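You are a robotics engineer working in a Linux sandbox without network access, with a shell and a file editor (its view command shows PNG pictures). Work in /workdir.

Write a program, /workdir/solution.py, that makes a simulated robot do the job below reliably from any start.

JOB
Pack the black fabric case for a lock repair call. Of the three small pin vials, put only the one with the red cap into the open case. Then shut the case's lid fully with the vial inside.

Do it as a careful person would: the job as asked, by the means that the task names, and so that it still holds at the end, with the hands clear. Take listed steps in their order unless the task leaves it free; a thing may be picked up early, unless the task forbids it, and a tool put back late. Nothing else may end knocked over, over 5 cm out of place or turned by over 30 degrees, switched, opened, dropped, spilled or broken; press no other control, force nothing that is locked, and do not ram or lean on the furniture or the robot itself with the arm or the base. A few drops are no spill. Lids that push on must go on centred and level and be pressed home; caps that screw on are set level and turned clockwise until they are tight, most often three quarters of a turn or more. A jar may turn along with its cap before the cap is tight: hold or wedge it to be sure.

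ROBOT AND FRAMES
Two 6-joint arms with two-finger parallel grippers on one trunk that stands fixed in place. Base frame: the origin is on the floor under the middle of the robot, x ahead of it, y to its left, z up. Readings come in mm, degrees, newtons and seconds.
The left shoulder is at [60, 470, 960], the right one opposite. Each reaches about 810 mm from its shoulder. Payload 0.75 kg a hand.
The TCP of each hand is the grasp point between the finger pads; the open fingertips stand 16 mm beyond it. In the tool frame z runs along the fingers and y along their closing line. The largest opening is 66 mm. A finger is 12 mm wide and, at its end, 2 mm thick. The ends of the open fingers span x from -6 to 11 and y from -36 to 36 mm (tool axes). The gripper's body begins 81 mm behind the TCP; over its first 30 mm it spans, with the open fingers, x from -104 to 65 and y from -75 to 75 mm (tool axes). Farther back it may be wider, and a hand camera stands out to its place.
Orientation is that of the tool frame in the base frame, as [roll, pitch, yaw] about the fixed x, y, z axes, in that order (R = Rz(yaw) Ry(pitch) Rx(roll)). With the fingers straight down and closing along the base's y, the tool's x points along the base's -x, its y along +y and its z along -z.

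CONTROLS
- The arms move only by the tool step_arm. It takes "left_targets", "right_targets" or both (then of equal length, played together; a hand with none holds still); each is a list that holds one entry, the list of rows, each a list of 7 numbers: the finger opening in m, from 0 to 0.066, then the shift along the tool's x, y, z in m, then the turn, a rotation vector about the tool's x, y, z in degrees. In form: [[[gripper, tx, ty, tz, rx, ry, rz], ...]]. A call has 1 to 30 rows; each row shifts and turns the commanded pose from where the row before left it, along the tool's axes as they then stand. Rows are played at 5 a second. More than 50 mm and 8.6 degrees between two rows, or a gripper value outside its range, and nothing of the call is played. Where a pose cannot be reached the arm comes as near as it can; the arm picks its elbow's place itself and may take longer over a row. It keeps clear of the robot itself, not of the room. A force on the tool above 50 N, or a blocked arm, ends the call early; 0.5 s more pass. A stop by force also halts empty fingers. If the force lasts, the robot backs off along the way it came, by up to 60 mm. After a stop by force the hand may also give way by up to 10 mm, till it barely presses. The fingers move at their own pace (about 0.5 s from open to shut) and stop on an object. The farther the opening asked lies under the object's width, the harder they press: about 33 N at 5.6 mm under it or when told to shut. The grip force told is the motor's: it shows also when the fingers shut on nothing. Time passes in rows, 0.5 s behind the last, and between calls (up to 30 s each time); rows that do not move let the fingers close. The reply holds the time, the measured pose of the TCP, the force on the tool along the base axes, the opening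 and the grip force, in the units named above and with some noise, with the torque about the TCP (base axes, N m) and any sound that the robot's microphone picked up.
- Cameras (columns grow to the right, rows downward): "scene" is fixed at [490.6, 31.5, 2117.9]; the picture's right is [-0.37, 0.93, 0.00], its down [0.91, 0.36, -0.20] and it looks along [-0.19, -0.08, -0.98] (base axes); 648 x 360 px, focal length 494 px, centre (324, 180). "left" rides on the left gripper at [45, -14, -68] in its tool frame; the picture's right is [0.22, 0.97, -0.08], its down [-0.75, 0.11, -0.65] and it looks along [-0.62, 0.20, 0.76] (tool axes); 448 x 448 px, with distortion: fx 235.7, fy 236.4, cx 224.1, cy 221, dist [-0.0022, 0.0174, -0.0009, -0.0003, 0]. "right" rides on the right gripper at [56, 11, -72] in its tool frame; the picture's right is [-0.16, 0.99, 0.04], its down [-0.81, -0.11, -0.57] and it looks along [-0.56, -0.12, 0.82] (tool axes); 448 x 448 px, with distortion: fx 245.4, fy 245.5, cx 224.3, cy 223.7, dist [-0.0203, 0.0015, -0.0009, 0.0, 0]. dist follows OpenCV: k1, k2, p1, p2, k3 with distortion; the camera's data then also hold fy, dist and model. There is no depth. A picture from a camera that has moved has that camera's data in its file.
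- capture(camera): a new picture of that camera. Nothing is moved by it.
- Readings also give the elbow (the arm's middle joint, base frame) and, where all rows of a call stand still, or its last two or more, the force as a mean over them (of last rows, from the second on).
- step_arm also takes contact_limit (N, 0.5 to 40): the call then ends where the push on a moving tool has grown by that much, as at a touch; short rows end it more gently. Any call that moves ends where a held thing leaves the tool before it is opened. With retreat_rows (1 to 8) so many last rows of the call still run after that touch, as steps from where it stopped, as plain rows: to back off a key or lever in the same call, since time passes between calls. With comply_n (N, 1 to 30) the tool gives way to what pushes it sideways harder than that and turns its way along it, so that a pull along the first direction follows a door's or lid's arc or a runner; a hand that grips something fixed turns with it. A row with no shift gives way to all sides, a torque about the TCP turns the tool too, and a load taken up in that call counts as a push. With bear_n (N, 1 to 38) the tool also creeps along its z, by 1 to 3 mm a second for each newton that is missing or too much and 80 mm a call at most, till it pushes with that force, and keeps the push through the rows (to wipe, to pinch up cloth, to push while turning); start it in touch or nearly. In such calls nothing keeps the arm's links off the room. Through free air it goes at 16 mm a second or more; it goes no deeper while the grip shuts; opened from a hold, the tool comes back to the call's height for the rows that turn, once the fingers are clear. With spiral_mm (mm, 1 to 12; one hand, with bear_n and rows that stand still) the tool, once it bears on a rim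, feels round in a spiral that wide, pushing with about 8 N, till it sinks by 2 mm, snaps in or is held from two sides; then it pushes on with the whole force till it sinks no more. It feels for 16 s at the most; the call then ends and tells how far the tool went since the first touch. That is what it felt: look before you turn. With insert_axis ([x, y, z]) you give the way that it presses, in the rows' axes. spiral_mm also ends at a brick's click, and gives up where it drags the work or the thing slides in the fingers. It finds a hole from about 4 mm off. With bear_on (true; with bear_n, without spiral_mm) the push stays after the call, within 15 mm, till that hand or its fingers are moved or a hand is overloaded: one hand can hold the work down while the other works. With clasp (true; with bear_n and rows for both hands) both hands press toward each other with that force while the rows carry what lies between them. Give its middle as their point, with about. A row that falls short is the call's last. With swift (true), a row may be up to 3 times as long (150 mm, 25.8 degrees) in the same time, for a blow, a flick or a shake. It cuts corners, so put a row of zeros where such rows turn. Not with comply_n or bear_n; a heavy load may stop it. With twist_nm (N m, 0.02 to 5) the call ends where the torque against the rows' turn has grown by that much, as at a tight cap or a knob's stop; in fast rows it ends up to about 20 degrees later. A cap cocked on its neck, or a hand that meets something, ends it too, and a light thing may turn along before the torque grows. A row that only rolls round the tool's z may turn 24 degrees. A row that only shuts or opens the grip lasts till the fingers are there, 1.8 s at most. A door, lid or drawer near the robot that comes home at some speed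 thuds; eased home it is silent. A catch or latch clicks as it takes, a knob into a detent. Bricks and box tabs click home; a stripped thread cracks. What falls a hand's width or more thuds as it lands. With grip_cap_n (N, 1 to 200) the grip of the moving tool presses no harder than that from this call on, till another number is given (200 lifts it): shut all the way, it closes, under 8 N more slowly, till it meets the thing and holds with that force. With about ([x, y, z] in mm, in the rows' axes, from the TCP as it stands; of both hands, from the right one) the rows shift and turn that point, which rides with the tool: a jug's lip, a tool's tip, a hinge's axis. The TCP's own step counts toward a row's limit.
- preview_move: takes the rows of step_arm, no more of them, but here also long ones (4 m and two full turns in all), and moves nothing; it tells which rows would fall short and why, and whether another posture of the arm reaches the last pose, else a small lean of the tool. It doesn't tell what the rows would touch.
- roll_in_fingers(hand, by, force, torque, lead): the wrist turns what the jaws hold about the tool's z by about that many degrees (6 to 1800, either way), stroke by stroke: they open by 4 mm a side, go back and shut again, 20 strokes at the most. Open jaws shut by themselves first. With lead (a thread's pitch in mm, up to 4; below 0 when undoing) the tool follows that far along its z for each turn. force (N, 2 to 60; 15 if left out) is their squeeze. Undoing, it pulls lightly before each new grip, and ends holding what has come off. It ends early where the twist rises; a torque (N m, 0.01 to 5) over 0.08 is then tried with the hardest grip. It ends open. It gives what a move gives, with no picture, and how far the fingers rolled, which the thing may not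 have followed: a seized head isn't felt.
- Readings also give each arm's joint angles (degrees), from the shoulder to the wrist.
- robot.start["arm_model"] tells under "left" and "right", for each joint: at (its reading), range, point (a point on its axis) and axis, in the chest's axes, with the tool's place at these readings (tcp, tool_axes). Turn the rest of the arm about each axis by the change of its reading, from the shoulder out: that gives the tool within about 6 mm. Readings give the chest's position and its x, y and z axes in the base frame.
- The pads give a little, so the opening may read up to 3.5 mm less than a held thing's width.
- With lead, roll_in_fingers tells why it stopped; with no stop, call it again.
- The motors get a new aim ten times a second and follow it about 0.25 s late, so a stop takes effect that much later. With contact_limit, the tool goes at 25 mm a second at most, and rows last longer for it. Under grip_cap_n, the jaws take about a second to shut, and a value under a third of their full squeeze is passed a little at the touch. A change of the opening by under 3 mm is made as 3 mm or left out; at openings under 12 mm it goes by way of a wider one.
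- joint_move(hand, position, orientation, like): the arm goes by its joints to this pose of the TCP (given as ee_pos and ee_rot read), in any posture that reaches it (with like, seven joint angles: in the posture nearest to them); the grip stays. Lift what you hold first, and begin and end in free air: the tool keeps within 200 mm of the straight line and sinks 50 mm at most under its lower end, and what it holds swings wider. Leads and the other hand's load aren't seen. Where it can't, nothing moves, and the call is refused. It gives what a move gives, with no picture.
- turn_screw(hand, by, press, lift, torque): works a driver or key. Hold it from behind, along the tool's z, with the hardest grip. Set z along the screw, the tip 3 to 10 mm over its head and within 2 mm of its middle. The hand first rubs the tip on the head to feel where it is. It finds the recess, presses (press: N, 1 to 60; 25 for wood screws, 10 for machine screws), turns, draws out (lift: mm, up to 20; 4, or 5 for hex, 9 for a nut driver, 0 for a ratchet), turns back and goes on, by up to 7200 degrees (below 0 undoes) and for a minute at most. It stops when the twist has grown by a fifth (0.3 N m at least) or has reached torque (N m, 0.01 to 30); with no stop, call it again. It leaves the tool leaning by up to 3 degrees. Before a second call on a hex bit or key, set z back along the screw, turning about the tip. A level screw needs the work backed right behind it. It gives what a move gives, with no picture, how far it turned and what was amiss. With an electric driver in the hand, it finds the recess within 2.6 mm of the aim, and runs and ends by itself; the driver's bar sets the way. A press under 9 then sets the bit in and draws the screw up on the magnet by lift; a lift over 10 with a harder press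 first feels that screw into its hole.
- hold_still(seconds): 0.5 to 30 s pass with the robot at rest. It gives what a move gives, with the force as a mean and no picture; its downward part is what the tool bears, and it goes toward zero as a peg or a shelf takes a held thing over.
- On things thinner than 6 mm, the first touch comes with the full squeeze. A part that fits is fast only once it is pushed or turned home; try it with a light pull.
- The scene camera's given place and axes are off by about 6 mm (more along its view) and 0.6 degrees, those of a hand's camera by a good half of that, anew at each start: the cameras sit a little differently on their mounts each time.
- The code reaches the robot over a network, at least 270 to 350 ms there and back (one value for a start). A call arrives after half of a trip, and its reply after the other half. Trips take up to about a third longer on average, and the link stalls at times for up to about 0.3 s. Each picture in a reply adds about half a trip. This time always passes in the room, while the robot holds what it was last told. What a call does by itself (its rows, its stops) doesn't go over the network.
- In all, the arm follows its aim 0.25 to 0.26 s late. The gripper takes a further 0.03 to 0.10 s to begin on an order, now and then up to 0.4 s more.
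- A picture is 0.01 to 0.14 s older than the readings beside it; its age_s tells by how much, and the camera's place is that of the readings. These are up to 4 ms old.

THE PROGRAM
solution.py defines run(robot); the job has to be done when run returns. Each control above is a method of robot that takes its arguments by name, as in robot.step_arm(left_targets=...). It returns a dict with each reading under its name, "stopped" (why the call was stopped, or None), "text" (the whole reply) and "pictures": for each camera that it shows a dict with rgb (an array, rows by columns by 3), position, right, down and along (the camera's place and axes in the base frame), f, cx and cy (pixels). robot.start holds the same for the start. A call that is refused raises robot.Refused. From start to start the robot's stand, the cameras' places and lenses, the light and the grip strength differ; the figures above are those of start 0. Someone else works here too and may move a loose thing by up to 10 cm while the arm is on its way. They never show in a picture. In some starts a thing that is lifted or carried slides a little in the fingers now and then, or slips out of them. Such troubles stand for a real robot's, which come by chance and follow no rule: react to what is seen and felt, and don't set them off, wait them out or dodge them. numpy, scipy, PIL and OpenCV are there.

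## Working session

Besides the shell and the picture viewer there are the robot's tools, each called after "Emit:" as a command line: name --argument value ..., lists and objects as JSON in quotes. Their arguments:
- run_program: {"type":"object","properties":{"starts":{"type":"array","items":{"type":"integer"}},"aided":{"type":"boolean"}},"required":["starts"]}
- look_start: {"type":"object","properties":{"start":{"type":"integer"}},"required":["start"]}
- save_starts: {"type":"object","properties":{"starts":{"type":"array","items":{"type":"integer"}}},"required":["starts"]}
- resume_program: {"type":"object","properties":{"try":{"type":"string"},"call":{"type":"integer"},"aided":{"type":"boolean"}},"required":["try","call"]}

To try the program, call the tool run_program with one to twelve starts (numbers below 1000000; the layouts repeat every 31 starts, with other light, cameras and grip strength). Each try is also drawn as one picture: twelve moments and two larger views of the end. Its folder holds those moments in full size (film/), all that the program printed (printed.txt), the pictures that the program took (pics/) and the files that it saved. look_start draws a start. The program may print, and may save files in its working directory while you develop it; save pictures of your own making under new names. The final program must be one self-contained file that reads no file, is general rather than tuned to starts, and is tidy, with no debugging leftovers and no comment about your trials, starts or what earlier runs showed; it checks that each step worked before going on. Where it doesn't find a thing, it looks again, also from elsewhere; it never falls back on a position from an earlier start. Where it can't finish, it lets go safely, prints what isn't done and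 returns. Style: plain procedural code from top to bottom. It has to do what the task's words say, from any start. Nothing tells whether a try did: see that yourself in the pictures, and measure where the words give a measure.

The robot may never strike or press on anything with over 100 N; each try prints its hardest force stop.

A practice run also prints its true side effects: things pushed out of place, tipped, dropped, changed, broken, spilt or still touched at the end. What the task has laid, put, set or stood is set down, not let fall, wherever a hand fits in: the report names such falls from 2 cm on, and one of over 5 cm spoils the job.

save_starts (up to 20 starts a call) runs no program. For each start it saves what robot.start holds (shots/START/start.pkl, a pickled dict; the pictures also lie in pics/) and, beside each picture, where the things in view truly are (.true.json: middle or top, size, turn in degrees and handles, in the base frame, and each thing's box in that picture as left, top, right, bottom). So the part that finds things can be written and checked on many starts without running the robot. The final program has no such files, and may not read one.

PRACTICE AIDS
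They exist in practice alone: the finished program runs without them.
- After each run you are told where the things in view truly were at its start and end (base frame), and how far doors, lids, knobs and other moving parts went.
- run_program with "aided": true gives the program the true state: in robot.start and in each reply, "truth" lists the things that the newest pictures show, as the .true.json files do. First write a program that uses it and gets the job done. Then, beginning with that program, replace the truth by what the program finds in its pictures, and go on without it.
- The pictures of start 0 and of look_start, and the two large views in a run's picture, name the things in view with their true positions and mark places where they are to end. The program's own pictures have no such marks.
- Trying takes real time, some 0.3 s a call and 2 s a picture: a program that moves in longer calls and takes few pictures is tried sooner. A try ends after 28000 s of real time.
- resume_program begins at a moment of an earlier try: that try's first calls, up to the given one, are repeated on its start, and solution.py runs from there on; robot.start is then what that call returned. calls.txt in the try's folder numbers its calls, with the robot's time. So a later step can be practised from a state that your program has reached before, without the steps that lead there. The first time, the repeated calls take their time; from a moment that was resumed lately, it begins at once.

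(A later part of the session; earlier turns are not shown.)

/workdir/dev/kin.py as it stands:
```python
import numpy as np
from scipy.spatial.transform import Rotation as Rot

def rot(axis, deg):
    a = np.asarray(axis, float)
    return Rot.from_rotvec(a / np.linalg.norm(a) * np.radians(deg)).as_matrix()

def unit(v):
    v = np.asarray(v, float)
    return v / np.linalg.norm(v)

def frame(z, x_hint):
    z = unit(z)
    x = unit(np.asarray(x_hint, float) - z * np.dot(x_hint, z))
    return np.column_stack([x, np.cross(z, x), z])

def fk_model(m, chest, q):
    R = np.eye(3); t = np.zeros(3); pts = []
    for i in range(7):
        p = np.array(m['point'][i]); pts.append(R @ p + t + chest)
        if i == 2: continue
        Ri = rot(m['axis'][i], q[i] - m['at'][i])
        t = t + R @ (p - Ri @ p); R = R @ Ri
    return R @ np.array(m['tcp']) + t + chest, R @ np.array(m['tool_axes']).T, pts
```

```bash
cd /workdir; cat src/p3.py src/p4.py
```

```text
RING = np.column_stack([np.cos(np.arange(24) * np.pi / 12), np.sin(np.arange(24) * np.pi / 12), np.zeros(24)])


def blobs(mask, least):
    """The pixels (column, row) of each patch of the mask that has at least so many."""
    labels, count = ndimage.label(mask, np.ones((3, 3)))
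    sizes = np.bincount(labels.ravel())
    return [np.argwhere(labels == k)[:, ::-1] for k in range(1, count + 1) if sizes[k] >= least]


def red_caps(view, expected):
    """The pixels of each red patch, largest first. expected(middle) gives the place of a cap seen there, or None."""
    red, green, blue = np.moveaxis(view.rgb, 2, 0)
    excess = (red - green) * (green - blue < 0.3 * (red - blue)) * (blue - green < 0.6 * (red - green))
    caps = []
    for core in blobs(excess > np.maximum(0.33 * red, 14), 8):
        place = expected(core.mean(axis=0))
        if place is None:
            continue
        near = np.zeros(red.shape, np.uint8)
        near[core[:, 1], core[:, 0]] = 1
        mask = cv2.dilate(near, np.ones((5, 5))) & (excess > 0.45 * np.median(excess[core[:, 1], core[:, 0]]))
        area = mask.sum() * (local(view.pose, place)[2] / view.lens[0, 0]) ** 2
        if 50 < area < 1400:
            caps.append((area, np.argwhere(mask)[:, ::-1]))
    return [cap for _, cap in sorted(caps, key=lambda found: -found[0])]


def vial_patches(view, cart):
    """The pixels of each bright or coloured thing on the mat."""
    rows, columns = np.indices(view.shade.shape)
    on_mat = outside(local(cart, on_level(view, np.stack([columns, rows], axis=-1), cart[2, 3] + RIM_HEIGHT)), MAT) < 0
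    red, green, blue = np.moveaxis(view.rgb, 2, 0)
    ground = np.percentile(red[on_mat], 80) if on_mat.any() else 255
    mask = (red > 1.7 * ground) | (red - blue > np.maximum(0.3 * red, 14))
    return blobs(ndimage.binary_closing(mask & on_mat, np.ones((3, 3))), 20)


def fit_vial(view, guess, cap, whole=None, level=None, doubt=None):
    """Fit the vial's pose and size to the outline of its cap and, if given, of the whole of it.

    level is the height of what it rests on. doubt says how far the guess's width, length and
    direction, and that level, may be off.
    """
    seen = [(pixels @ RING[:, :2].T).max(axis=0) + 0.3 for pixels in (cap, whole) if pixels is not None]
    scatter = 0.4 + 0.015 * np.sqrt(len(cap))

    def shaped(v):
        return SimpleNamespace(pose=guess.pose @ shift(v[:3]) @ turn([v[3], v[4], 0]), width=guess.width + v[5], length=guess.length + v[6])

    def misfit(v):
        vial = shaped(v)
        axis, middle = vial.pose[:3, 2], vial.pose[:3, 3]
        top, neck, base = (project(view, moved(vial.pose, RING * width / 2 + z * Z)) @ RING[:, :2].T for width, z in (
            (vial.width, vial.length / 2), (vial.width, vial.length / 2 - CAP_HEIGHT * vial.width),
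            (BODY_WIDTH * vial.width, -vial.length / 2)))
        outlines = np.vstack([top, neck]).max(axis=0), np.vstack([top, neck, base]).max(axis=0)
        gaps = np.concatenate([model - found for model, found in zip(outlines, seen)]) / scatter
        rules = [v[5] / doubt.width, v[6] / doubt.length, v[3] / doubt.direction, v[4] / doubt.direction]
        if level is not None and abs(guess.pose[2, 2]) > 0.7:
            rules += [(middle[2] - level - vial.length / 2) / doubt.level, axis[0] / 0.07, axis[1] / 0.07]
        elif level is not None:
            rules += [(middle[2] - level - 0.47 * vial.width) / doubt.level, axis[2] / 0.07]
        return np.concatenate([0.5 * gaps / (1 + (gaps / 2) ** 2) ** 0.3, rules])

    best = least_squares(misfit, np.zeros(7), x_scale=[2, 2, 2, 3, 3, 1, 1], diff_step=None, max_nfev=60)
    vial = shaped(best.x)
    vial.misfit = best.cost
    return vial


def find_vial(view, cart, level, size, doubt, standing=None):
    """The red-capped vial as it lies or stands on the cart at about this level; or None."""
    def expected(pixel):
        place = on_level(view, pixel, level + VIAL_WIDTH)
        return place if outside(local(cart, place), MAT) < 15 else None

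    for cap in red_caps(view, expected):
        middle = cap.mean(axis=0)
        whole = min(vial_patches(view, cart) + [cap], key=lambda patch: (np.linalg.norm(patch - middle, axis=1).min() > 3, -len(patch)))
        head = on_level(view, middle, level + size.width / 2)
        whole = np.vstack([cap, whole[np.linalg.norm(on_level(view, whole, head[2]) - head, axis=1) < 90]])
        axis = unit(head - on_level(view, whole.mean(axis=0), head[2]) + 0.01 * X)
        poses = {False: pointing(head - 0.4 * size.length * axis, axis, Z),
                 True: shift(on_level(view, middle, level + 0.9 * size.length) - 0.4 * size.length * Z)}
        fits = [fit_vial(view, SimpleNamespace(pose=pose, width=size.width, length=size.length), cap, whole, level, doubt)
                for upright, pose in poses.items() if standing in (None, upright)]
        best = min(fits, key=lambda vial: vial.misfit)
        best.all = [round(f.misfit, 1) for f in fits]; best.cap = cap; best.whole = whole
        return best
    return None


# ---------------------------------------------------------------- planning

# Joints are kept as: swing, rise of the upper arm, rise of the forearm, roll, bend and spin of the wrist.
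TOOL_ON_WRIST = pointing([0, 0, 0], X, -Z)
SIDE_ON = pointing([0, 0, 0], -X, Z)    # a tool that points at the z axis and closes across it
BOTH_WAYS = turn(Z, [0, 180])

# The hand as balls (x, y, z, radius) in the tool frame; a finger's y counts from its pad.
FINGER_BALLS = np.array([[2, 2, 12, 4], [2, 4, 2, 6.5], [2, 7, -12, 9], [1, 11, -30, 13], [0, 15, -50, 17], [0, 19, -72, 21]])
BODY_BALLS = np.array([[0, -52, -98, 24], [0, -18, -98, 27], [0, 18, -98, 27], [0, 52, -98, 24], [-82, 0, -105, 30],
                       [-42, 0, -118, 20], [0, 0, -140, 36], [0, 0, -175, 34], [0, 0, -205, 34]])
FINGERS = 2 * len(FINGER_BALLS)


def combined(*choices):
    """Every product of one pose from each of the choices."""
    poses = np.eye(4)
    for choice in choices:
        poses = poses.reshape(-1, 1, 4, 4) @ choice.reshape(1, -1, 4, 4)
    return poses.reshape(-1, 4, 4)


def arm_frames(arm, joints):
    """The poses of elbow, wrist and tool."""
    swing, upper, fore, roll, bend, spin = np.moveaxis(joints, -1, 0)
    elbow = shift(arm.shoulder) @ turn(Z, swing) @ turn(Y, -upper) @ shift(arm.upper * X)
    wrist = elbow @ turn(Y, upper - fore) @ shift(arm.fore * X)
    return elbow, wrist, wrist @ turn(X, roll) @ turn(Y, bend) @ turn(X, spin) @ shift(arm.hand * X) @ TOOL_ON_WRIST


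def joints_for(arm, poses):
    """The joints that reach the poses with the elbow up; a pose out of reach gives a straight arm."""
    x, y, z = np.moveaxis(poses[..., :3, 3] - arm.hand * poses[..., :3, 2] - arm.shoulder, -1, 0)
    span, rise = np.sqrt(x * x + y * y + z * z), np.arctan2(z, np.hypot(x, y))
    upper, fore = (np.degrees(rise + sign * np.arccos(np.clip((a * a + span * span - b * b) / (2 * a * span), -1, 1)))
                   for sign, a, b in ((1, arm.upper, arm.fore), (-1, arm.fore, arm.upper)))
    swing = np.degrees(np.arctan2(y, x))
    m = turn(Y, fore) @ turn(Z, -swing) @ poses @ TOOL_ON_WRIST.T
    wrist = np.degrees([np.arctan2(m[..., 1, 0], -m[..., 2, 0]), np.arccos(np.clip(m[..., 0, 0], -1, 1)),
                        np.arctan2(m[..., 0, 1], m[..., 0, 2])])
    return np.stack([swing, upper, fore, *wrist], axis=-1)


def slack(joints):
    """How many degrees the joints are from a limit, a straight arm or a straight wrist."""
    swing, upper, fore, roll, bend, spin = np.moveaxis(joints, -1, 0)
    return np.min([135 - abs(swing), upper - 12, 170 - upper, upper - fore - 22, 158 - upper + fore,
                   170 - abs(roll), bend - 12, 124 - bend, 173 - abs(spin)], axis=0)


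def hand_balls(arm, opening):
    finger = FINGER_BALLS + [0, opening / 2, 0, 0]
    camera = [*(arm.camera[:3, 3] - 10 * arm.camera[:3, 2]), 20]
    return np.vstack([finger, finger * [1, -1, 1, 1], BODY_BALLS, camera])


def arm_balls(arm, joints, opening):
    """The middles and radii of balls that cover the hand, fingers first, and the arm."""
    elbow, wrist, tool = arm_frames(arm, joints)
    hand = hand_balls(arm, opening)
    links = moved(wrist, np.outer([-0.17, -0.35, -0.55, -0.8], arm.fore * X)), moved(elbow, np.outer([0, -0.3], arm.upper * X))
    return np.concatenate([moved(tool, hand[:, :3]), *links], axis=-2), np.append(hand[:, 3], [32, 32, 32, 35, 45, 40])


def ball_gaps(middles, radii, others, other_radii):
    """From each ball to the nearest of the others."""
    squares = (middles ** 2).sum(axis=-1)[..., None] + (others ** 2).sum(axis=-1) - 2 * middles @ others.T
    return (np.sqrt(np.maximum(squares, 0)) - other_radii).min(axis=-1) - radii


def clearance(job, arm, joints, opening, at_work=False, lid=True, partner=True):
    """The least gap between the arm and what is round it.

    Fingers at work are guided by sight and touch: they may meet the mat and come nearer to things.
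    """
    middles, radii = arm_balls(arm, joints, opening)
    finger = at_work * (np.arange(len(radii)) < FINGERS)
    on_cart = local(job.cart, middles)
    rim = solid(abs(outside(on_cart, MAT) - RIM_WIDTH / 2) - RIM_WIDTH / 2, on_cart[..., 2] - RIM_HEIGHT)
    beyond = MAT[0] + 40 - on_cart[..., 0] + 1000 * (abs(on_cart[..., 1]) > 2 * MAT[1])
    gaps = [on_cart[..., 2] + 15 + 100 * finger, rim + 10, beyond, tray_distance(job.case, middles)]
    if lid:
        gaps.append(lid_distance(job.case, middles))
    if len(job.others):
        gaps.append(ball_gaps(middles, 0, job.others, 22))
    if partner:
        other = other_arm(job, arm)
        gaps.append(ball_gaps(middles, 0, *arm_balls(other, joints_for(other, other.pose), other.opening)))
    return (np.min(gaps, axis=0) - radii + 10 * finger).min(axis=-1)


def other_arm(job, arm):
    return job.arms[arm is job.arms[0]]


def rate(job, arm, courses, opening, **options):
    """For courses of poses (course, step, 4, 4): the least slack and the least gap along each."""
    joints = joints_for(arm, courses)
    ease = slack(joints).min(axis=-1) - 1000 * (abs(np.diff(joints, axis=-2)).max(axis=(-1, -2), initial=0) > 150)
    gap = np.full(len(courses), -1000.0)
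    if (ease > 0).any():
        gap[ease > 0] = clearance(job, arm, joints[ease > 0], opening, at_work=True, **options).min(axis=-1)
    return ease, gap


def tilt_of(poses):
    """How far the tool leans from pointing straight down."""
    return np.degrees(np.arccos(np.clip(-poses[..., 2, 2], -1, 1)))


def turning(arm, poses):
    """How far the wrist has to turn from where it is."""
    return abs(joints_for(arm, poses) - joints_for(arm, arm.pose))[..., 3:].sum(axis=-1)


def way_to(job, arm, goal):
    """Tool poses along a way through free air to goal; a held vial stays over the cart."""
    ends = joints_for(arm, np.array([arm.pose, goal]))
    at_ends = clearance(job, arm, ends, arm.opening)
    shares = np.array([np.interp(np.linspace(0, 3, 31), range(4), corner) for corner in np.eye(4)]).T

    def judge(vias):
        joints = shares @ np.concatenate([np.broadcast_to(ends[:1], vias[:, :1].shape), vias, np.broadcast_to(ends[1:], vias[:, :1].shape)], axis=1)
        tools = arm_frames(arm, joints)[2]
        places = tools[..., :3, 3]
        wanted = np.min([gap + 0.25 * np.linalg.norm(places - places[:, [end]], axis=-1) for gap, end in zip(at_ends, (0, -1))], axis=0)
        gaps = clearance(job, arm, joints, arm.opening)
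        short = np.maximum(np.minimum(wanted, 55) - gaps, 0) + 2 * np.maximum(min(8, *slack(ends)) - slack(joints), 0)
        if job.holder is arm:
            short += 0.3 * np.maximum(outside(local(job.cart, places), MAT) + 50, 0)
        length = np.linalg.norm(np.diff(places, axis=1), axis=-1).sum(axis=1) + abs(np.diff(joints, axis=1)).sum(axis=(1, 2))
        return short.max(axis=1) + short.mean(axis=1) + 0.02 * length, gaps.min(axis=1), tools

    middle, scatter = np.linspace(*ends, 4)[1:3], np.tile([15.0, 20, 25, 12, 15, 12], (2, 1))
    best, chance = middle, np.random.default_rng(0)
    for _ in range(6):
        vias = np.concatenate([best[None], middle + scatter * chance.normal(size=(120, 2, 6))])
        cost, gaps, tools = judge(vias)
        order = np.argsort(cost)
        best, middle, scatter = vias[order[0]], vias[order[:12]].mean(axis=0), 0.3 * scatter + 0.6 * vias[order[:12]].std(axis=0)
    if gaps[order[0]] < min(8, *at_ends) - 4:
        raise Setback(f"the {arm.side} arm has no clear way")
    return tools[order[0]]


def grips_across(rounds, leans, offsets):
    """Tool poses in the vial's frame that close across it, leaning toward the cap and set off along it."""
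    return combined(turn(Z, rounds), shift(np.outer(offsets, Z)), turn(Y, np.negative(leans)), SIDE_ON, BOTH_WAYS, shift(-6 * Z))


def grips_by_ends(rounds):
    return combined(turn(Z, rounds), SIDE_ON, turn(Z, [90, -90]), shift(-6 * Z))


def is_standing(vial):
    return abs(vial.pose[2, 2]) > 0.7


def resting_pose(vial, like=X):
    """The vial's pose set level: x is up if it lies, and toward like if it stands."""
    if is_standing(vial):
        return pointing(vial.pose[:3, 3], Z, like)
    return pointing(vial.pose[:3, 3], vial.pose[:3, 2] * [1, 1, 0], Z)


def plan_pick(job):
    """The arm, its grip in the vial's frame and a pose from which it comes in."""
    vial, leans = job.vial, np.arange(-40, 41, 10)
    if is_standing(vial):
        grips = grips_across(np.arange(0, 360, 15), [50, 60, 70, 80], [vial.length / 2 - 10])
    else:
        grips = np.vstack([grips_by_ends(leans), grips_across([0], leans, [0])])
    asides = np.vstack([[0, 0, 0], 25 * RING[::3]])
    grips, asides = np.repeat(grips, len(asides), axis=0), np.tile(asides, (len(grips), 1))
    held = resting_pose(vial) @ grips
    lowest = shift(np.outer(job.cart[2, 3] + FINGERTIP - held[:, 2, 3], Z)) @ held
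    courses = np.stack([shift(asides) @ held @ shift(-75 * Z), held @ shift(-35 * Z), lowest], axis=1)
    plans = []
    for arm in job.arms:
        ease, gap = rate(job, arm, courses, OPEN)
        sight = -(held @ arm.camera)[:, 2, 2]
        worth = (np.minimum(gap, 35) + 0.7 * np.minimum(ease, 20) + 20 * np.minimum(sight, 0.7) - 0.1 * tilt_of(held)
                 + 15 * (abs(grips[:, 2, 1]) > 0.9) - 0.02 * turning(arm, held) - 0.05 * np.linalg.norm(asides, axis=1))
        k = worth.argmax()
        plans.append(SimpleNamespace(arm=arm, grip=grips[k], start=courses[k, 0], gap=gap[k], worth=worth[k], ease=ease[k]))
    plan = max(plans, key=lambda plan: plan.worth)
    if plan.gap < 0:
        raise Setback("neither hand can get at the vial")
    return plan


def plan_set_down(job, arm, spots):
    """The best pose in which the arm rests its vial on one of the spots, with the gap round it on the way down."""
    vial, rounds = job.vial, np.arange(0, 360, 15)
    rests = np.vstack([combined(shift(vial.width / 2 * Z), turn(Z, rounds), turn(Y, 90), turn(Z, rounds)),
                       combined(shift(vial.length / 2 * Z), turn(Z, rounds))]) @ job.grip
    tips = moved(rests, np.array([[x, y, FINGERTIP] for x in (-3, 7) for y in (-arm.width / 2 - 2, arm.width / 2 + 2)]))
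    fall = np.maximum(-tips[..., 2].min(axis=1), 0)
    keep = (tilt_of(rests) < 55) & (fall < 9)
    poses, fall = combined(shift(spots), shift(np.outer(fall[keep], Z)) @ rests[keep]), np.tile(fall[keep], len(spots))
    if not len(poses):
        return None
    ease, gap = rate(job, arm, shift(np.outer([75, 35, 0], Z)) @ poses[:, None], min(arm.width + 16, OPEN))
    worth = np.minimum(gap, 45) + 0.5 * np.minimum(ease, 20) - fall - 0.1 * tilt_of(poses) - 0.02 * turning(arm, poses)
    k = worth.argmax()
    return SimpleNamespace(pose=poses[k], gap=gap[k], ease=ease[k]) if gap[k] > 0 else None


def tray_spots(job):
    return moved(job.case.pose, np.array([[x, y, FLOOR] for x in (-75, -40, 0) for y in (-35, -10, 15)]))


def plan_hand_over(job, giver, taker):
    """The giver's pose above the case, and the taker's grip in the vial's frame."""
    rounds = np.arange(0, 360, 15)
    across = grips_across(rounds, [-40, -20, 0, 20, 40], np.array([-1, 0, 1]) * (job.vial.length / 2 - 11))
    grips = np.vstack([across, grips_by_ends(rounds)])
    giving = hand_balls(giver, giver.width)
    gaps = []
    for opening, back in ((OPEN, 35), (OPEN, 0), (job.vial.width, 0)):
        taking = hand_balls(taker, opening)
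        gap = ball_gaps(moved(grips @ shift(-back * Z), taking[:, :3]), taking[:, 3], moved(job.grip, giving[:, :3]), giving[:, 3])
        gaps.append(np.minimum(gap[:, :FINGERS].min(axis=1), gap[:, FINGERS:].min(axis=1) - 20))
    merit = 2 * np.minimum(np.min(gaps, axis=0), 13) - 0.3 * abs((grips @ shift(6 * Z))[:, 2, 3]) - 3 * abs(grips[:, 2, 2])
    chosen = np.argsort(-merit)[:48]
    grips, merit = grips[chosen], merit[chosen]

    spots = moved(job.case.pose, np.array([[x, y, z] for x in (-90, -20) for y in (30, 110) for z in (300, 350)]))
    heading = np.degrees(np.arctan2(*(spots[0] - giver.shoulder)[1::-1]))
    offers = combined(shift(spots), turn(Z, heading + np.arange(-45, 46, 15)), turn(Y, [0, 20, 40]), TOOL_ON_WRIST, turn(Z, np.arange(0, 360, 30)))
    ease, gap = rate(job, giver, offers[:, None] @ shift(np.outer([0, -70], Z)), OPEN)
    value = np.minimum(gap, 50) + 0.7 * np.minimum(ease, 20) - 0.03 * turning(giver, offers) - 0.05 * offers[:, 2, 3]
    chosen = np.argsort(-value)[:500]
    offers, value = offers[chosen], value[chosen] - 1000 * (gap[chosen] < 15)

    takes = combined(offers @ np.linalg.inv(job.grip), grips)
    worth = np.add.outer(value, merit).ravel() + 0.7 * np.minimum(slack(joints_for(taker, takes)), 20) - 0.03 * turning(taker, takes)
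    chosen = np.argsort(-worth)[:1500]
    ease, gap = rate(job, taker, takes[chosen, None] @ shift(np.outer([0, -35, -75], Z)), OPEN, partner=False)
    k = (worth[chosen] + np.minimum(gap, 50) + 0.5 * np.minimum(ease, 15)).argmax()
    offer, grip = divmod(chosen[k], len(grips))
    if gap[k] < 15 or value[offer] < -500:
        raise Setback("the hands cannot meet above the case")
    return SimpleNamespace(offer=offers[offer], grip=grips[grip], merit=merit[grip], gap=gap[k], ease=ease[k])
```

```bash
cd /workdir; cat src/p5.py src/p6.py; cat dev/footer.py; cat dev/t_fing.py; cat dev/util.py
```

```text
# ---------------------------------------------------------------- moving

def read(job, reply):
    for arm in job.arms:
        arm.pose = shift(reply[arm.side + "_ee_pos"])
        arm.pose[:3, :3] = Rotation.from_euler("xyz", reply[arm.side + "_ee_rot"], degrees=True).as_matrix()
        arm.width = reply[arm.side + "_grip_width"]
    job.clicked |= any("click" in line for line in reply["text"].splitlines() if line.startswith("heard"))


def look(job, camera):
    return as_view(job.robot.capture(camera=camera)["pictures"][camera])


def follow(job, arm, poses, pace=25, **options):
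    """Lead the arm's aim through the poses, at most pace mm a row; gives why it stopped early, or None."""
    aims = [arm.aim]
    for pose in poses:
        start, (offset, twist) = aims[-1], step_between(aims[-1], pose)
        count = int(max(np.linalg.norm(offset) / pace, np.linalg.norm(twist) / 7)) + 1
        aims += [start @ shift(offset * k / count) @ turn(twist * k / count) for k in range(1, count + 1)]
    aims += [aims[-1]] * 2
    for first in range(0, len(aims) - 1, 30):
        part = aims[first:first + 31]
        rows = [[arm.opening / 1000, *(offset / 1000).tolist(), *twist.tolist()] for offset, twist in map(step_between, part, part[1:])]
        reply = job.robot.step_arm(**{arm.side + "_targets": [rows]}, **options)
        read(job, reply)
        arm.aim = part[-1]
        if reply["stopped"]:
            arm.aim = min(part, key=lambda aim: sum(np.linalg.norm(v) for v in step_between(aim, arm.pose)))
            way = part[-1][:3, 3] - part[0][:3, 3]
            arm.aim = shift(way * (way @ (arm.pose - arm.aim)[:3, 3]) / (way @ way + 1e-9)) @ arm.aim
            return reply["stopped"]
    return None


def move(job, arm, poses, pace=25):
    """Move through free air, and check that the arm got there with what it held."""
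    stopped = follow(job, arm, poses, pace)
    if job.holder is arm and arm.width < 10:
        job.holder = None
        raise Setback("the vial slipped out of the fingers")
    offset, twist = step_between(arm.aim, arm.pose)
    if np.linalg.norm(offset) > 50 or np.linalg.norm(twist) > 12:
        arm.aim = arm.pose
        raise Setback(f"the {arm.side} arm fell short of its aim")
    if stopped:
        raise Setback(f"the {arm.side} arm {stopped}")


def travel(job, arm, goal):
    move(job, arm, way_to(job, arm, goal)[1:], pace=35)


def settle(job, arm, goal, within=2.5):
    """Bring the measured pose to goal, which is near: the soft joints come to rest off their aim."""
    for attempt in range(6):
        error = goal[:3, 3] - arm.pose[:3, 3]
        twist = step_between(arm.pose, goal)[1]
        twist *= np.linalg.norm(twist) > 3
        if np.linalg.norm(error) < within and not twist.any():
            return
        move(job, arm, [shift(error) @ arm.aim @ turn(twist)], pace=10)


def set_fingers(job, arm, opening):
    arm.opening = opening
    follow(job, arm, [arm.aim])


def feel_down(job, arm, lowest, force=5):
    """Go down until the tool rests on something; False if it gets to the height lowest without that."""
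    stop = np.inf
    for _ in range(6):
        if not follow(job, arm, [shift((lowest - arm.aim[2, 3]) * Z) @ arm.aim], pace=4, contact_limit=force):
            return False
        if stop - arm.pose[2, 3] < 2:
            return True
        stop = arm.pose[2, 3]
    return False


def park(job, arm):
    if np.linalg.norm((arm.pose - arm.home)[:3, 3]) > 40:
        travel(job, arm, arm.home)


# ---------------------------------------------------------------- the job

def set_up(robot):
    chest = pointing(robot.start["chest position"], *np.array(robot.start["chest axes"], float)[[2, 0]])
    job = SimpleNamespace(robot=robot, arms=[], holder=None, clicked=False, cart=None, case=None, vial=None, others=[],
                          size=SimpleNamespace(width=VIAL_WIDTH, length=VIAL_LENGTH))
    for side in SIDES:
        model = robot.start["arm_model"][side]
        shoulder, elbow, wrist, tool = moved(chest, np.array([model["point"][k] for k in (1, 3, 5)] + [model["tcp"]]))
        upper, fore, hand = np.linalg.norm([elbow - shoulder, wrist - elbow, tool - wrist], axis=1)
        job.arms.append(SimpleNamespace(side=side, shoulder=shoulder, upper=upper, fore=fore, hand=hand, opening=OPEN))
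    read(job, robot.start)
    for arm in job.arms:
        arm.home = arm.aim = arm.pose
        arm.camera = np.linalg.inv(arm.pose) @ as_view(robot.start["pictures"][arm.side]).pose
    return job


def doubts(width=1.5, length=2.5, direction=40, level=12):
    return SimpleNamespace(width=width, length=length, direction=direction, level=level)


def survey(job):
    view = look(job, "scene")
    if job.cart is None:
        job.cart = find_cart(view, job.arms[0].shoulder[2])
    job.case = find_case(view, job.cart)
    job.vial = find_vial(view, job.cart, job.cart[2, 3], job.size, doubts())
    places = [on_level(view, patch.mean(axis=0), job.cart[2, 3] + 15) for patch in vial_patches(view, job.cart)]
    job.others = np.array([p for p in places if job.vial is None or np.linalg.norm(p - job.vial.pose[:3, 3]) > 30])


def sight_vial(job, arm, level, doubt):
    vial = find_vial(look(job, arm.side), job.cart, level, job.size, doubt, is_standing(job.vial))
    if vial is None:
        raise Setback("the hand's camera doesn't show the vial")
    return vial


def pick(job):
    plan = plan_pick(job)
    arm, level = plan.arm, job.cart[2, 3]
    set_fingers(job, arm, OPEN)
    travel(job, arm, plan.start)
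    vial = sight_vial(job, arm, level, doubts())
    if np.linalg.norm((vial.pose - job.vial.pose)[:2, 3]) > 45:
        raise Setback("the vial is no longer where it was")
    settle(job, arm, resting_pose(vial) @ plan.grip @ shift(-38 * Z), within=4)
    vial = sight_vial(job, arm, level, doubts())
    grasp = resting_pose(vial) @ plan.grip
    settle(job, arm, shift(18 * Z) @ grasp, within=4)
    bottom = vial.pose[2, 3] - (vial.length if is_standing(vial) else vial.width) / 2
    if not feel_down(job, arm, bottom + FINGERTIP - 30):
        raise Setback("the fingers did not find the mat")
    level = moved(arm.pose, np.array([[-2, 0, FINGERTIP], [6, 0, FINGERTIP]]))[:, 2].min() - 1
    vial = sight_vial(job, arm, level, doubts(level=1.5))
    job.size = vial
    for _ in range(2):
        grasp = shift(1.5 * Z) @ resting_pose(vial) @ plan.grip
        if np.linalg.norm((grasp - arm.pose)[:3, 3]) < 3.5:
            break
        settle(job, arm, grasp)
        vial = sight_vial(job, arm, level, doubts(level=1.5))
    job.vial, job.grip = vial, plan.grip
    set_fingers(job, arm, 0)
    if abs(arm.width - (vial.length if abs(plan.grip[2, 1]) > 0.9 else vial.width)) > 8:
        raise Setback("the fingers missed the vial")
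    job.holder = arm
    move(job, arm, [shift(15 * Z) @ arm.aim, shift((plan.start - grasp)[:3, 3]) @ arm.aim], pace=12)


def sight_held_vial(job, taker, guess):
    view = look(job, taker.side)
    head = guess.pose[:3, 3] + guess.pose[:3, 2] * (guess.length - CAP_HEIGHT * guess.width) / 2
    reach = 50 * view.lens[0, 0] / local(view.pose, head)[2]
    caps = red_caps(view, lambda pixel: head if np.linalg.norm(pixel - project(view, head)) < reach else None)
    if not caps:
        raise Setback("the other hand's camera doesn't show the red cap")
    vial = fit_vial(view, guess, caps[0], doubt=doubts(0.01, 0.01, 4))
    vial.cap, vial.whole = caps[0], None
    return vial


def hand_over(job):
    giver = job.holder
    taker = other_arm(job, giver)
    plan = plan_hand_over(job, giver, taker)
    travel(job, giver, plan.offer)
    vial = SimpleNamespace(pose=giver.pose @ np.linalg.inv(job.grip), width=job.vial.width, length=job.vial.length)
    set_fingers(job, taker, OPEN)
    travel(job, taker, vial.pose @ plan.grip @ shift(-75 * Z))
    for back in (40, 15, 0, 0):
        seen = sight_held_vial(job, taker, vial)
        vial.pose = shift((seen.pose - vial.pose)[:3, 3]) @ vial.pose
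        settle(job, taker, vial.pose @ plan.grip @ shift(-back * Z), within=3)
    set_fingers(job, taker, 0)
    if taker.width < 12:
        raise Setback("the other hand missed the vial")
    job.holder, job.grip = taker, plan.grip
    set_fingers(job, giver, OPEN)
    move(job, giver, [giver.aim @ shift(-70 * Z)], pace=12)
    park(job, giver)


def set_down(job, plan):
    arm = job.holder
    travel(job, arm, shift(75 * Z) @ plan.pose)
    settle(job, arm, shift(32 * Z) @ plan.pose, within=6)
    if not feel_down(job, arm, plan.pose[2, 3] - 45):
        raise Setback("the vial did not come to rest")
    job.holder = None
    set_fingers(job, arm, min(arm.width + 16, OPEN))
    move(job, arm, [shift(85 * Z) @ arm.aim], pace=12)
    park(job, arm)


def run(robot):
    job = set_up(robot)
    survey(job)
    pick(job)
    plan = plan_set_down(job, job.holder, tray_spots(job))
    if plan is None or plan.gap < 25:
        hand_over(job)
        plan = plan_set_down(job, job.holder, tray_spots(job))
    set_down(job, plan)
    survey(job)


# ---- development logging
import pickle as _pk, traceback as _tb
_L=[]; _D={'depth':0,'truth':None,'n':0,'t':0}
def _p(*a): _L.append('%3d %5.1f '%(_D['n'],_D['t'])+'  '*_D['depth']+' '.join(str(x) for x in a))
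def _I(x,k=0): return np.round(x,k).tolist() if k else np.round(x).astype(int).tolist()
def _wrap(name,after=None,before=True):
    if name not in globals(): return
    f=globals()[name]
    def g(*a,**k):
        if before: _p('>',name,*[x.side for x in a if hasattr(x,'side')])
        _D['depth']+=1
        try: r=f(*a,**k)
        except Setback as e:
            if not hasattr(e,'seen'): e.seen=1; _p('SETBACK',e)
            raise
        finally: _D['depth']-=1
        if after:
            try: _p(' ',name,after(r,*a,**k))
            except Exception as e: _p('logfail',name,repr(e))
        return r
    globals()[name]=g
def _tv(v):
    t=[x for x in _D['truth'] or [] if x['name']=='pin vial']
    if not t: return ''
    x=min(t,key=lambda x:np.linalg.norm(x['centre']-v.pose[:3,3]))
    return f"true {x['centre']} {x['size'][1:]} tilt {x['tilt']}"
def _sv(v,job,arm,*a,**k):
    return f"{_I(v.pose[:3,3])} in tool {_I(local(arm.pose,v.pose[:3,3]),1)} axis {_I(v.pose[:3,2]@arm.pose[:3,:3],2)} size {v.width:.1f} {v.length:.1f} misfit {v.misfit:.1f} {_tv(v)}"
def _case(job):
    c=job.case
    return 'no case' if c is None else f"case {_I(c.pose[:3,3])} {np.degrees(np.arctan2(c.pose[1,0],c.pose[0,0])):.0f} lid {c.lid:.0f} fit {getattr(c,'fit',0):.2f} "+str([(x['pivot'],x['now']) for x in _D['truth'] or [] if 'pivot' in x])
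_wrap('follow',lambda r,job,arm,*a,**k:f"{arm.side} at {_I(arm.pose[:3,3],1)} lag {_I((arm.pose-arm.aim)[:3,3],1)} {_I(step_between(arm.aim,arm.pose)[1],1)} w {arm.width} {(r or '')[:70]} {_D.pop('heard','')}",False)
_wrap('settle',lambda r,job,arm,goal,**k:f"err {_I((arm.pose-goal)[:3,3],1)}",False)
for _n in ('sight_vial','sight_held_vial'): _wrap(_n,_sv,False)
_wrap('survey',lambda r,job,*a,**k:_case(job)+(' no vial' if job.vial is None else f" vial {_I(job.vial.pose[:3,3])} {_I(job.vial.pose[:3,2],2)} {_tv(job.vial)}")+f' others {_I(job.others)}',False)
for _n in ('plan_pick','plan_set_down','plan_hand_over','plan_lid_grip','plan_press'):
    _wrap(_n,lambda r,*a,**k:None if r is None else {k:(v.side if hasattr(v,'side') else _I(v[:3,3]) if np.ndim(v)==2 else round(float(v),1)) for k,v in vars(r).items() if np.ndim(v) in (0,2)},False)
for _n in ('pick','hand_over','set_down','park','swing_lid','press_lid','recover','feel_down','search','shut_lid','pack_vial'): _wrap(_n)
_wrap('sight_lid',lambda r,job,arm,*a,**k:_D.pop('lid',''),False)
_wrap('look_at_case',lambda r,job,*a,**k:_case(job),False)
class _R:
    def __init__(s,r): s.r=r; s.start=r.start; s.Refused=r.Refused
    def __getattr__(s,n):
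        def call(**k):
            x=getattr(s.r,n)(**k); _D['n']+=1; _D['t']=x.get('time_s',_D['t'])
            if x.get('truth'): _D['truth']=x['truth']
            h=[l for l in x['text'].split('\n') if not l.startswith(('left','right','chest','time','stopped in'))]
            if h and n!='capture': _D['heard']=_D.get('heard','')+' | '.join(h)[:200]
            return x
        return call
_run=run
def run(robot):
    try: _run(_R(robot))
    except Exception as e:
        _p(_tb.format_exc()); print('EXC',repr(e))
    open('dbg.txt','w').write('\n'.join(_L)+'\n')
import sys,time,pickle; sys.path.insert(0,'/workdir/dev')
exec(''.join(open(f'/workdir/src/p{i}.py').read() for i in (1,2,3)))
V=[]
for s in range(40):
    S=pickle.load(open(f'/workdir/shots/{s}/start.pkl','rb'))
    for h in SIDES:
        T=shift(S[h+'_ee_pos']); T[:3,:3]=Rotation.from_euler('xyz',S[h+'_ee_rot'],degrees=True).as_matrix()
        v=as_view(S['pictures'][h]); v.pose=np.linalg.inv(T)@v.pose; v.G=slopes(v.shade); v.name=f'{s}{h[0]}'; v.off=np.zeros(3); V.append(v)
# per finger: xa xb y z  ridge_dx ridge_dy  edge_dx
M=np.array([[7,-1,34,16,.2,.45,.25]]*2,float)
def segs(M):
    P=[];A=[];N=[]
    for m,sg in zip(M,(-1,1)):
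        a=np.array([m[0],sg*m[2],m[3]]); b=np.array([m[1],sg*m[2],m[3]])
        r=np.array([m[4],sg*m[5],-1]); e=np.array([-m[6],0,-1])
        for p0,d,ts in ((a,-r,-np.arange(3,26,1.5)),(a,unit(b-a),np.linspace(.15,.85,8)*np.linalg.norm(b-a)),(b,e,np.arange(2,40,2.))):
            P.append(p0+np.outer(ts,d)); A.append(np.tile(d*sg,(len(ts),1)))
    return np.vstack(P),np.vstack(A)
def pr(v,off,P,A):
    h=project(v,P-off); w=unit(project(v,P+A*.1-off)-h); return h,np.column_stack([-w[:,1],w[:,0]])
def score(v,off,P,A,G):
    h,n=pr(v,off,P,A); return np.mean((sample(G,h)*(n@[1,-1j])).real)
if __name__=='__main__':
  for it in range(4):
    P,A=segs(M)
    for v in V:
        G2=ndimage.gaussian_filter(v.G,3)
        st=[a*v.pose[:3,0]+b*v.pose[:3,1]+c*v.pose[:3,2] for a in (-4,0,4) for b in (-8,-4,0,4,8) for c in (-6,0,6)]
        st.sort(key=lambda o:-score(v,o,P,A,G2))
        o=max((climb(lambda o:score(v,o,P,A,G2),o,[2,2,2]) for o in st[:3]),key=lambda b:b[0])[1]
        v.sc,v.off=climb(lambda o:score(v,o,P,A,v.G),o,[1,1,1])
        h,n=pr(v,v.off,P,A); t=np.arange(-7,7.1,.25); gy,gx=np.gradient(v.shade)
        q=h[:,None]+n[:,None]*t[:,None]; g=sample(gx,q)*n[:,:1]+sample(gy,q)*n[:,1:]
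        k=g.argmax(1); v.pt=q[np.arange(len(k)),k]; v.w=(g.max(1)>0.08)*1.
    from scipy.sparse import lil_matrix
    def res(x):
        m=x[:14].reshape(2,7); P,A=segs(m); r=[]
        for i,v in enumerate(V):
            o=x[14+3*i:17+3*i]; h,n=pr(v,o,P,A); r+=[((h-v.pt)*n).sum(1)*v.w/2,o/3]
        return np.concatenate(r+[(m[:,3]-16)/1.5,(m[:,4]-.2)/.1])
    x=np.concatenate([M.ravel()]+[v.off for v in V]); n=len(P)+3
    sp=lil_matrix((len(res(x)),len(x))); sp[:,:14]=1
    for i in range(len(V)): sp[i*n:(i+1)*n,14+3*i:17+3*i]=1
    r=least_squares(res,x,jac_sparsity=sp,loss='cauchy',max_nfev=30,x_scale='jac'); M=r.x[:14].reshape(2,7); O=r.x[14:].reshape(-1,3)
    print(np.round(M,2),r.cost,'off mean',O.mean(0).round(2),'sd',O.std(0).round(2),'score',np.round(np.percentile([v.sc for v in V],[0,10,50]),2),flush=True)
  P,A=segs(M); ims=[]
  for v,o in list(zip(V,O))[:16]:
    im=np.clip(255*(v.rgb/255)**.5,0,255).astype(np.uint8)[:,:,::-1].copy()
    for u,w in project(v,P-o): cv2.circle(im,(int(u+.5),int(w+.5)),1,(0,255,255),-1)
    cv2.putText(im,v.name+str(o.round(1))+' %.2f'%v.sc,(3,20),0,.6,(0,255,255),2); ims.append(im[:380])
  cv2.imwrite('/workdir/z.png',np.vstack([np.hstack(ims[i:i+4]) for i in range(0,16,4)]))
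  pickle.dump((M,O),open('/workdir/dev/fing.pkl','wb'))
import sys,json,pickle,cv2
sys.path.insert(0,'/workdir/dev')
from kin import *
def loadpic(base):
    c=json.load(open(base+'.json'))
    c={k:(np.array(v,float) if isinstance(v,list) else v) for k,v in c.items()}
    c['rgb']=cv2.imread(base+'.png')[:,:,::-1].copy()
    return c
def camR(c): 
    M=np.column_stack([c['right'],c['down'],c['along']]); u,_,vt=np.linalg.svd(M); return u@vt
def proj(c,P):
    q=(np.atleast_2d(P)-c['position'])@camR(c)
    z=np.where(q[:,2]>1,q[:,2],np.nan)
    x,y=q[:,0]/z,q[:,1]/z
    if 'dist' in c:
        k1,k2,p1,p2,k3=c['dist']; r=x*x+y*y; s=1+k1*r+k2*r*r+k3*r**3
        x,y=x*s+2*p1*x*y+p2*(r+2*x*x), y*s+p1*(r+2*y*y)+2*p2*x*y
        x[r>3]=np.nan
    return np.column_stack([x*c['f']+c['cx'],y*c.get('fy',c['f'])+c['cy']])
def ray(c,uv):
    uv=np.atleast_2d(uv).astype(float)
    K=np.array([[c['f'],0,c['cx']],[0,c.get('fy',c['f']),c['cy']],[0,0,1]])
    n=cv2.undistortPoints(uv[:,None],K,np.array(c.get('dist',np.zeros(5)),float))[:,0]
    return np.column_stack([n,np.ones(len(n))])@camR(c).T
def onz(c,uv,z):
    d=ray(c,uv); return c['position']+d*((z-c['position'][2])/d[:,2])[:,None]
def rr(hx,hy,r,n=8):
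    P=[]
    for k,(sx,sy) in enumerate(((1,1),(-1,1),(-1,-1),(1,-1))):
        for a in np.linspace(0,90,n)+90*k:
            P.append([sx*(hx-r)+r*np.cos(np.radians(a)),sy*(hy-r)+r*np.sin(np.radians(a))])
    P=np.array(P+P[:1]); Q=[]
    for a,b in zip(P[:-1],P[1:]): Q+=list(np.linspace(a,b,max(1,int(np.linalg.norm(b-a)/4)),endpoint=False))
    return np.array(Q)
def gam(im,g=0.6): return (255*(im/255.)**g).astype(np.uint8)
def truth(s):
    t=json.load(open(f'/workdir/shots/{s}/pics/000_scene.true.json'))['things']
    top=[x for x in t if 'top' in x][0]; lid=[x for x in t if 'pivot' in x][0]
    v=[x for x in t if x['name']=='pin vial']
    ax=-np.array(lid['axis']); 
    return dict(C=np.array(top['top'])-[0,0,12],yaw=top['yaw'],lid=lid['now'],vials=v)
def dots(im,uv,col,k=1):
    for u,v in uv:
        if np.isfinite(u) and abs(u)<5000 and abs(v)<5000: cv2.circle(im,(int((u+.5)*k),int((v+.5)*k)),1,col,-1)
```

```bash
cd /workdir; ls runs runs/007_start0 runs/007_start0/pics; cat runs/007_start0/dbg.txt; cat sheet.py
```

```text
runs:
003_start0
004_start1
004_start7
005_start1
005_start10
005_start19
005_start24
005_start26
005_start28
005_start32
005_start63
006_start18
006_start24
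006_start29
007_start0

runs/007_start0:
calls.txt
dbg.txt
film
film.png
pics
printed.txt
solution.py

runs/007_start0/pics:
000_left.json
000_left.png
000_right.json
000_right.png
000_scene.json
000_scene.png
001_scene.json
001_scene.png
006_left.json
006_left.png
012_left.json
012_left.png
018_left.json
018_left.png
021_left.json
021_left.png
032_right.json
032_right.png
034_right.json
034_right.png
037_right.json
037_right.png
039_right.json
039_right.png
060_scene.json
060_scene.png
  1   0.0   survey case [431, -151, 966] -2 lid 111 fit 1.06 [([439.0, -50.0, 1007.0], 110.0)] vial [388, 139, 975] [-0.01, 1.0, -0.01] true [392.0, 142.0, 974.0] [22.0, 39.0] tilt 90 others [[450, 222, 981], [507, 138, 981]]
  1   0.0 > pick
  1   0.0     plan_pick {'arm': 'left', 'grip': [6, 0, 0], 'start': [405, 157, 1056], 'gap': 31.1, 'worth': 71.4, 'ease': 26.2}
  2   2.5     follow left at [300.3, 470.4, 1157.4] lag [-0.0, -0.1, 0.0] [0.0, -0.0, -0.1] w 66.0  
  4  11.0     follow left at [404.5, 158.2, 1054.9] lag [-0.8, 1.5, -1.0] [-0.9, 0.4, 0.2] w 66.0  
  5  11.0     sight_vial [395, 147, 965] in tool [8.5, -12.8, 89.6] axis [-0.01, 1.0, -0.02] size 21.9 40.7 misfit 5.6 true [392.0, 142.0, 974.0] [22.0, 39.0] tilt 90
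  6  13.9       follow left at [398.7, 146.3, 1011.5] lag [2.5, 1.0, 1.3] [-0.5, -0.1, 0.2] w 66.0  
  7  15.3       follow left at [395.4, 145.9, 1004.9] lag [2.5, 0.1, -2.9] [-0.9, 0.3, 0.2] w 66.0  
  8  16.8       follow left at [395.1, 146.2, 1004.9] lag [2.2, -0.4, -7.1] [-1.0, 0.4, 0.2] w 66.0  
  9  18.3       follow left at [394.1, 147.0, 1006.3] lag [0.9, -0.2, -10.0] [-1.3, 0.6, 0.2] w 66.0  
  9  18.3     settle err [-1.3, 0.2, -2.8]
 10  18.3     sight_vial [395, 145, 967] in tool [-1.2, -3.0, 39.1] axis [0.0, 1.0, -0.06] size 22.1 41.3 misfit 7.1 true [392.0, 142.0, 974.0] [22.0, 39.0] tilt 90
 11  20.5       follow left at [395.8, 145.0, 1001.3] lag [1.9, -0.1, 0.3] [-0.7, -0.0, 0.2] w 66.0  
 12  22.2       follow left at [395.1, 144.6, 992.1] lag [2.1, -0.4, 1.3] [-0.6, -0.1, 0.2] w 66.0  
 12  22.2     settle err [0.2, -0.3, 1.0]
 12  22.2   > feel_down left
 13  23.6       follow left at [394.0, 145.7, 987.6] lag [1.0, 0.7, 0.0] [-0.8, 0.2, 0.2] w 66.0 stopped in row 3 (left hand): the force on the tool changed by as much 
 14  25.2       follow left at [393.6, 145.9, 986.1] lag [0.6, 0.9, -0.0] [-0.9, 0.2, 0.2] w 66.0 stopped in row 4 (left hand): the force on the tool changed by as much 
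 15  25.2     sight_vial [389, 143, 977] in tool [4.2, -3.5, 9.0] axis [-0.0, 1.0, -0.07] size 19.8 37.1 misfit 12.7 true [392.0, 142.0, 974.0] [22.0, 39.0] tilt 90
 16  27.3       follow left at [390.0, 142.2, 985.9] lag [1.2, 0.6, 1.4] [-0.9, 0.2, 0.2] w 66.0  
 16  27.3     settle err [0.6, -0.3, 1.4]
 17  27.3     sight_vial [389, 142, 978] in tool [1.1, -0.4, 7.8] axis [0.0, 1.0, -0.08] size 19.5 36.6 misfit 8.7 true [392.0, 142.0, 974.0] [22.0, 39.0] tilt 90
 18  29.6     follow left at [389.2, 142.5, 986.3] lag [0.4, 0.9, 1.8] [-1.0, 0.4, 0.2] w 37.7  
 19  32.2     follow left at [404.6, 155.3, 1059.5] lag [-0.6, -1.1, 4.7] [-0.5, -0.1, 0.1] w 37.7  
 19  32.2   plan_set_down {'pose': [353, -131, 992], 'gap': 4.5, 'ease': 3.4}
 19  32.2 > hand_over
 19  32.2     plan_hand_over {'offer': [344, -38, 1266], 'grip': [-6, 0, 0], 'merit': 23.6, 'gap': 77.3, 'ease': 29.8}
 21  40.8     follow left at [343.0, -39.4, 1271.7] lag [-1.1, -1.3, 6.1] [-0.7, 0.3, 0.4] w 37.7  
 22  42.3     follow right at [300.7, -470.2, 1158.0] lag [0.0, -0.5, 0.0] [0.1, -0.0, 0.1] w 66.0  
 24  50.9     follow right at [378.9, -113.0, 1236.3] lag [0.2, -0.4, -4.8] [0.7, -0.7, 0.3] w 66.0  
 25  50.9     sight_held_vial [362, -65, 1295] in tool [14.3, 35.8, 68.0] axis [-1.0, -0.01, -0.05] size 19.5 36.6 misfit 4.7 true [351.0, -46.0, 1282.0] [22.0, 39.0] tilt 119
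 26  53.7       follow right at [379.8, -103.7, 1279.1] lag [-0.4, -0.9, -4.7] [0.7, -0.7, 0.3] w 66.0  
 26  53.7     settle err [-0.6, -0.5, 0.1]
 27  53.7     sight_held_vial [360, -64, 1298] in tool [2.4, 2.0, 48.1] axis [-1.0, 0.01, -0.09] size 19.5 36.6 misfit 6.6 true [351.0, -46.0, 1282.0] [22.0, 39.0] tilt 119
 28  56.1       follow right at [369.4, -82.0, 1290.4] lag [0.8, -1.0, -4.9] [0.7, -0.7, 0.2] w 66.0  
 28  56.1     settle err [1.2, -0.1, -0.2]
 29  56.1     sight_held_vial [358, -58, 1297] in tool [-1.6, -1.9, 27.4] axis [-1.0, 0.02, -0.07] size 19.5 36.6 misfit 9.9 true [351.0, -46.0, 1282.0] [22.0, 39.0] tilt 119
 30  58.5       follow right at [360.8, -62.1, 1294.2] lag [0.9, -0.2, -5.9] [0.6, -0.8, 0.3] w 66.0  
 30  58.5     settle err [0.1, 0.7, -1.0]
 31  58.5     sight_held_vial [357, -58, 1296] in tool [1.3, -0.8, 6.0] axis [-1.0, 0.03, -0.09] size 19.5 36.6 misfit 12.0 true [351.0, -46.0, 1282.0] [22.0, 39.0] tilt 119
 31  58.5     settle err [1.3, 0.6, 0.2]
 32  60.9     follow right at [361.0, -61.4, 1293.7] lag [1.1, 0.5, -6.4] [0.9, -0.8, 0.3] w 19.1  
 33  62.5     follow left at [343.1, -39.5, 1272.3] lag [-1.0, -1.4, 6.7] [-0.4, 0.2, 0.4] w 65.8  
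 34  65.0     follow left at [319.6, 10.1, 1282.2] lag [3.9, -11.1, -7.4] [-0.9, 1.4, 0.5] w 65.8  
 34  65.0   > park left
 36  73.5       follow left at [299.2, 468.5, 1165.4] lag [-1.1, -2.0, 8.0] [-0.1, -0.6, -0.1] w 65.8  
 36  73.5   plan_set_down {'pose': [390, -160, 994], 'gap': 51.0, 'ease': 25.3}
 36  73.5 > set_down
 38  82.1     follow right at [392.4, -161.0, 1066.3] lag [1.9, -1.4, -2.3] [0.7, 0.0, 0.5] w 19.1  
 39  84.3       follow right at [391.3, -159.4, 1021.1] lag [2.8, -1.3, -6.8] [1.2, 0.9, 0.2] w 19.1  
 39  84.3     settle err [0.8, 0.2, -4.5]
 39  84.3   > feel_down right
 40  87.1       follow right at [391.1, -158.8, 994.9] lag [2.6, -0.7, -0.0] [1.0, 0.4, 0.2] w 19.1 stopped in row 9 (right hand): the force on the tool changed by as muc 
 41  88.4       follow right at [390.8, -159.2, 995.0] lag [2.3, -1.1, 0.0] [1.0, 0.4, 0.2] w 19.1 stopped in row 2 (right hand): the force on the tool changed by as muc 
 42  90.0     follow right at [391.6, -160.3, 995.5] lag [3.1, -2.2, 0.5] [1.1, 0.4, 0.3] w 34.7  
 43  92.9     follow right at [390.4, -160.0, 1083.8] lag [1.9, -1.9, 3.8] [0.8, 0.1, 0.4] w 35.2  
 43  92.9   > park right
 45 101.4       follow right at [305.0, -469.3, 1161.5] lag [4.3, 0.4, 3.5] [0.1, 0.2, 0.1] w 35.2  
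 46 101.4   survey case [430, -145, 966] -2 lid 111 fit 1.06 [([438.0, -44.0, 1007.0], 110.0)] vial [390, -161, 981] [0.96, 0.28, 0.03] true [397.0, -157.0, 986.0] [22.0, 39.0] tilt 90 others [[450, 222, 981], [507, 138, 981]]
import sys,glob,cv2,numpy as np,os
def g(im,gam=0.6): return (255*(im/255.)**gam).astype(np.uint8)
def sheet(files,name='z.png',cols=4,gam=0.6,size=448):
    ims=[]
    for f in files:
        im=g(cv2.imread(f),gam)
        if im.shape[1]!=im.shape[0]:
            c=np.zeros((648,648,3),np.uint8); c[:360]=im; im=c
        im=cv2.resize(im,(size,size),interpolation=cv2.INTER_AREA if size<im.shape[0] else cv2.INTER_CUBIC)
        cv2.putText(im,os.path.basename(f)[:-4],(3,15),0,0.5,(0,255,255),1); ims.append(im)
    while len(ims)%cols: ims.append(ims[0]*0)
    cv2.imwrite(name,np.vstack([np.hstack(ims[i:i+cols]) for i in range(0,len(ims),cols)]))
if __name__=='__main__':
    fs=sorted(sum([glob.glob(a) for a in sys.argv[1:]],[]))
    sheet(fs)
```

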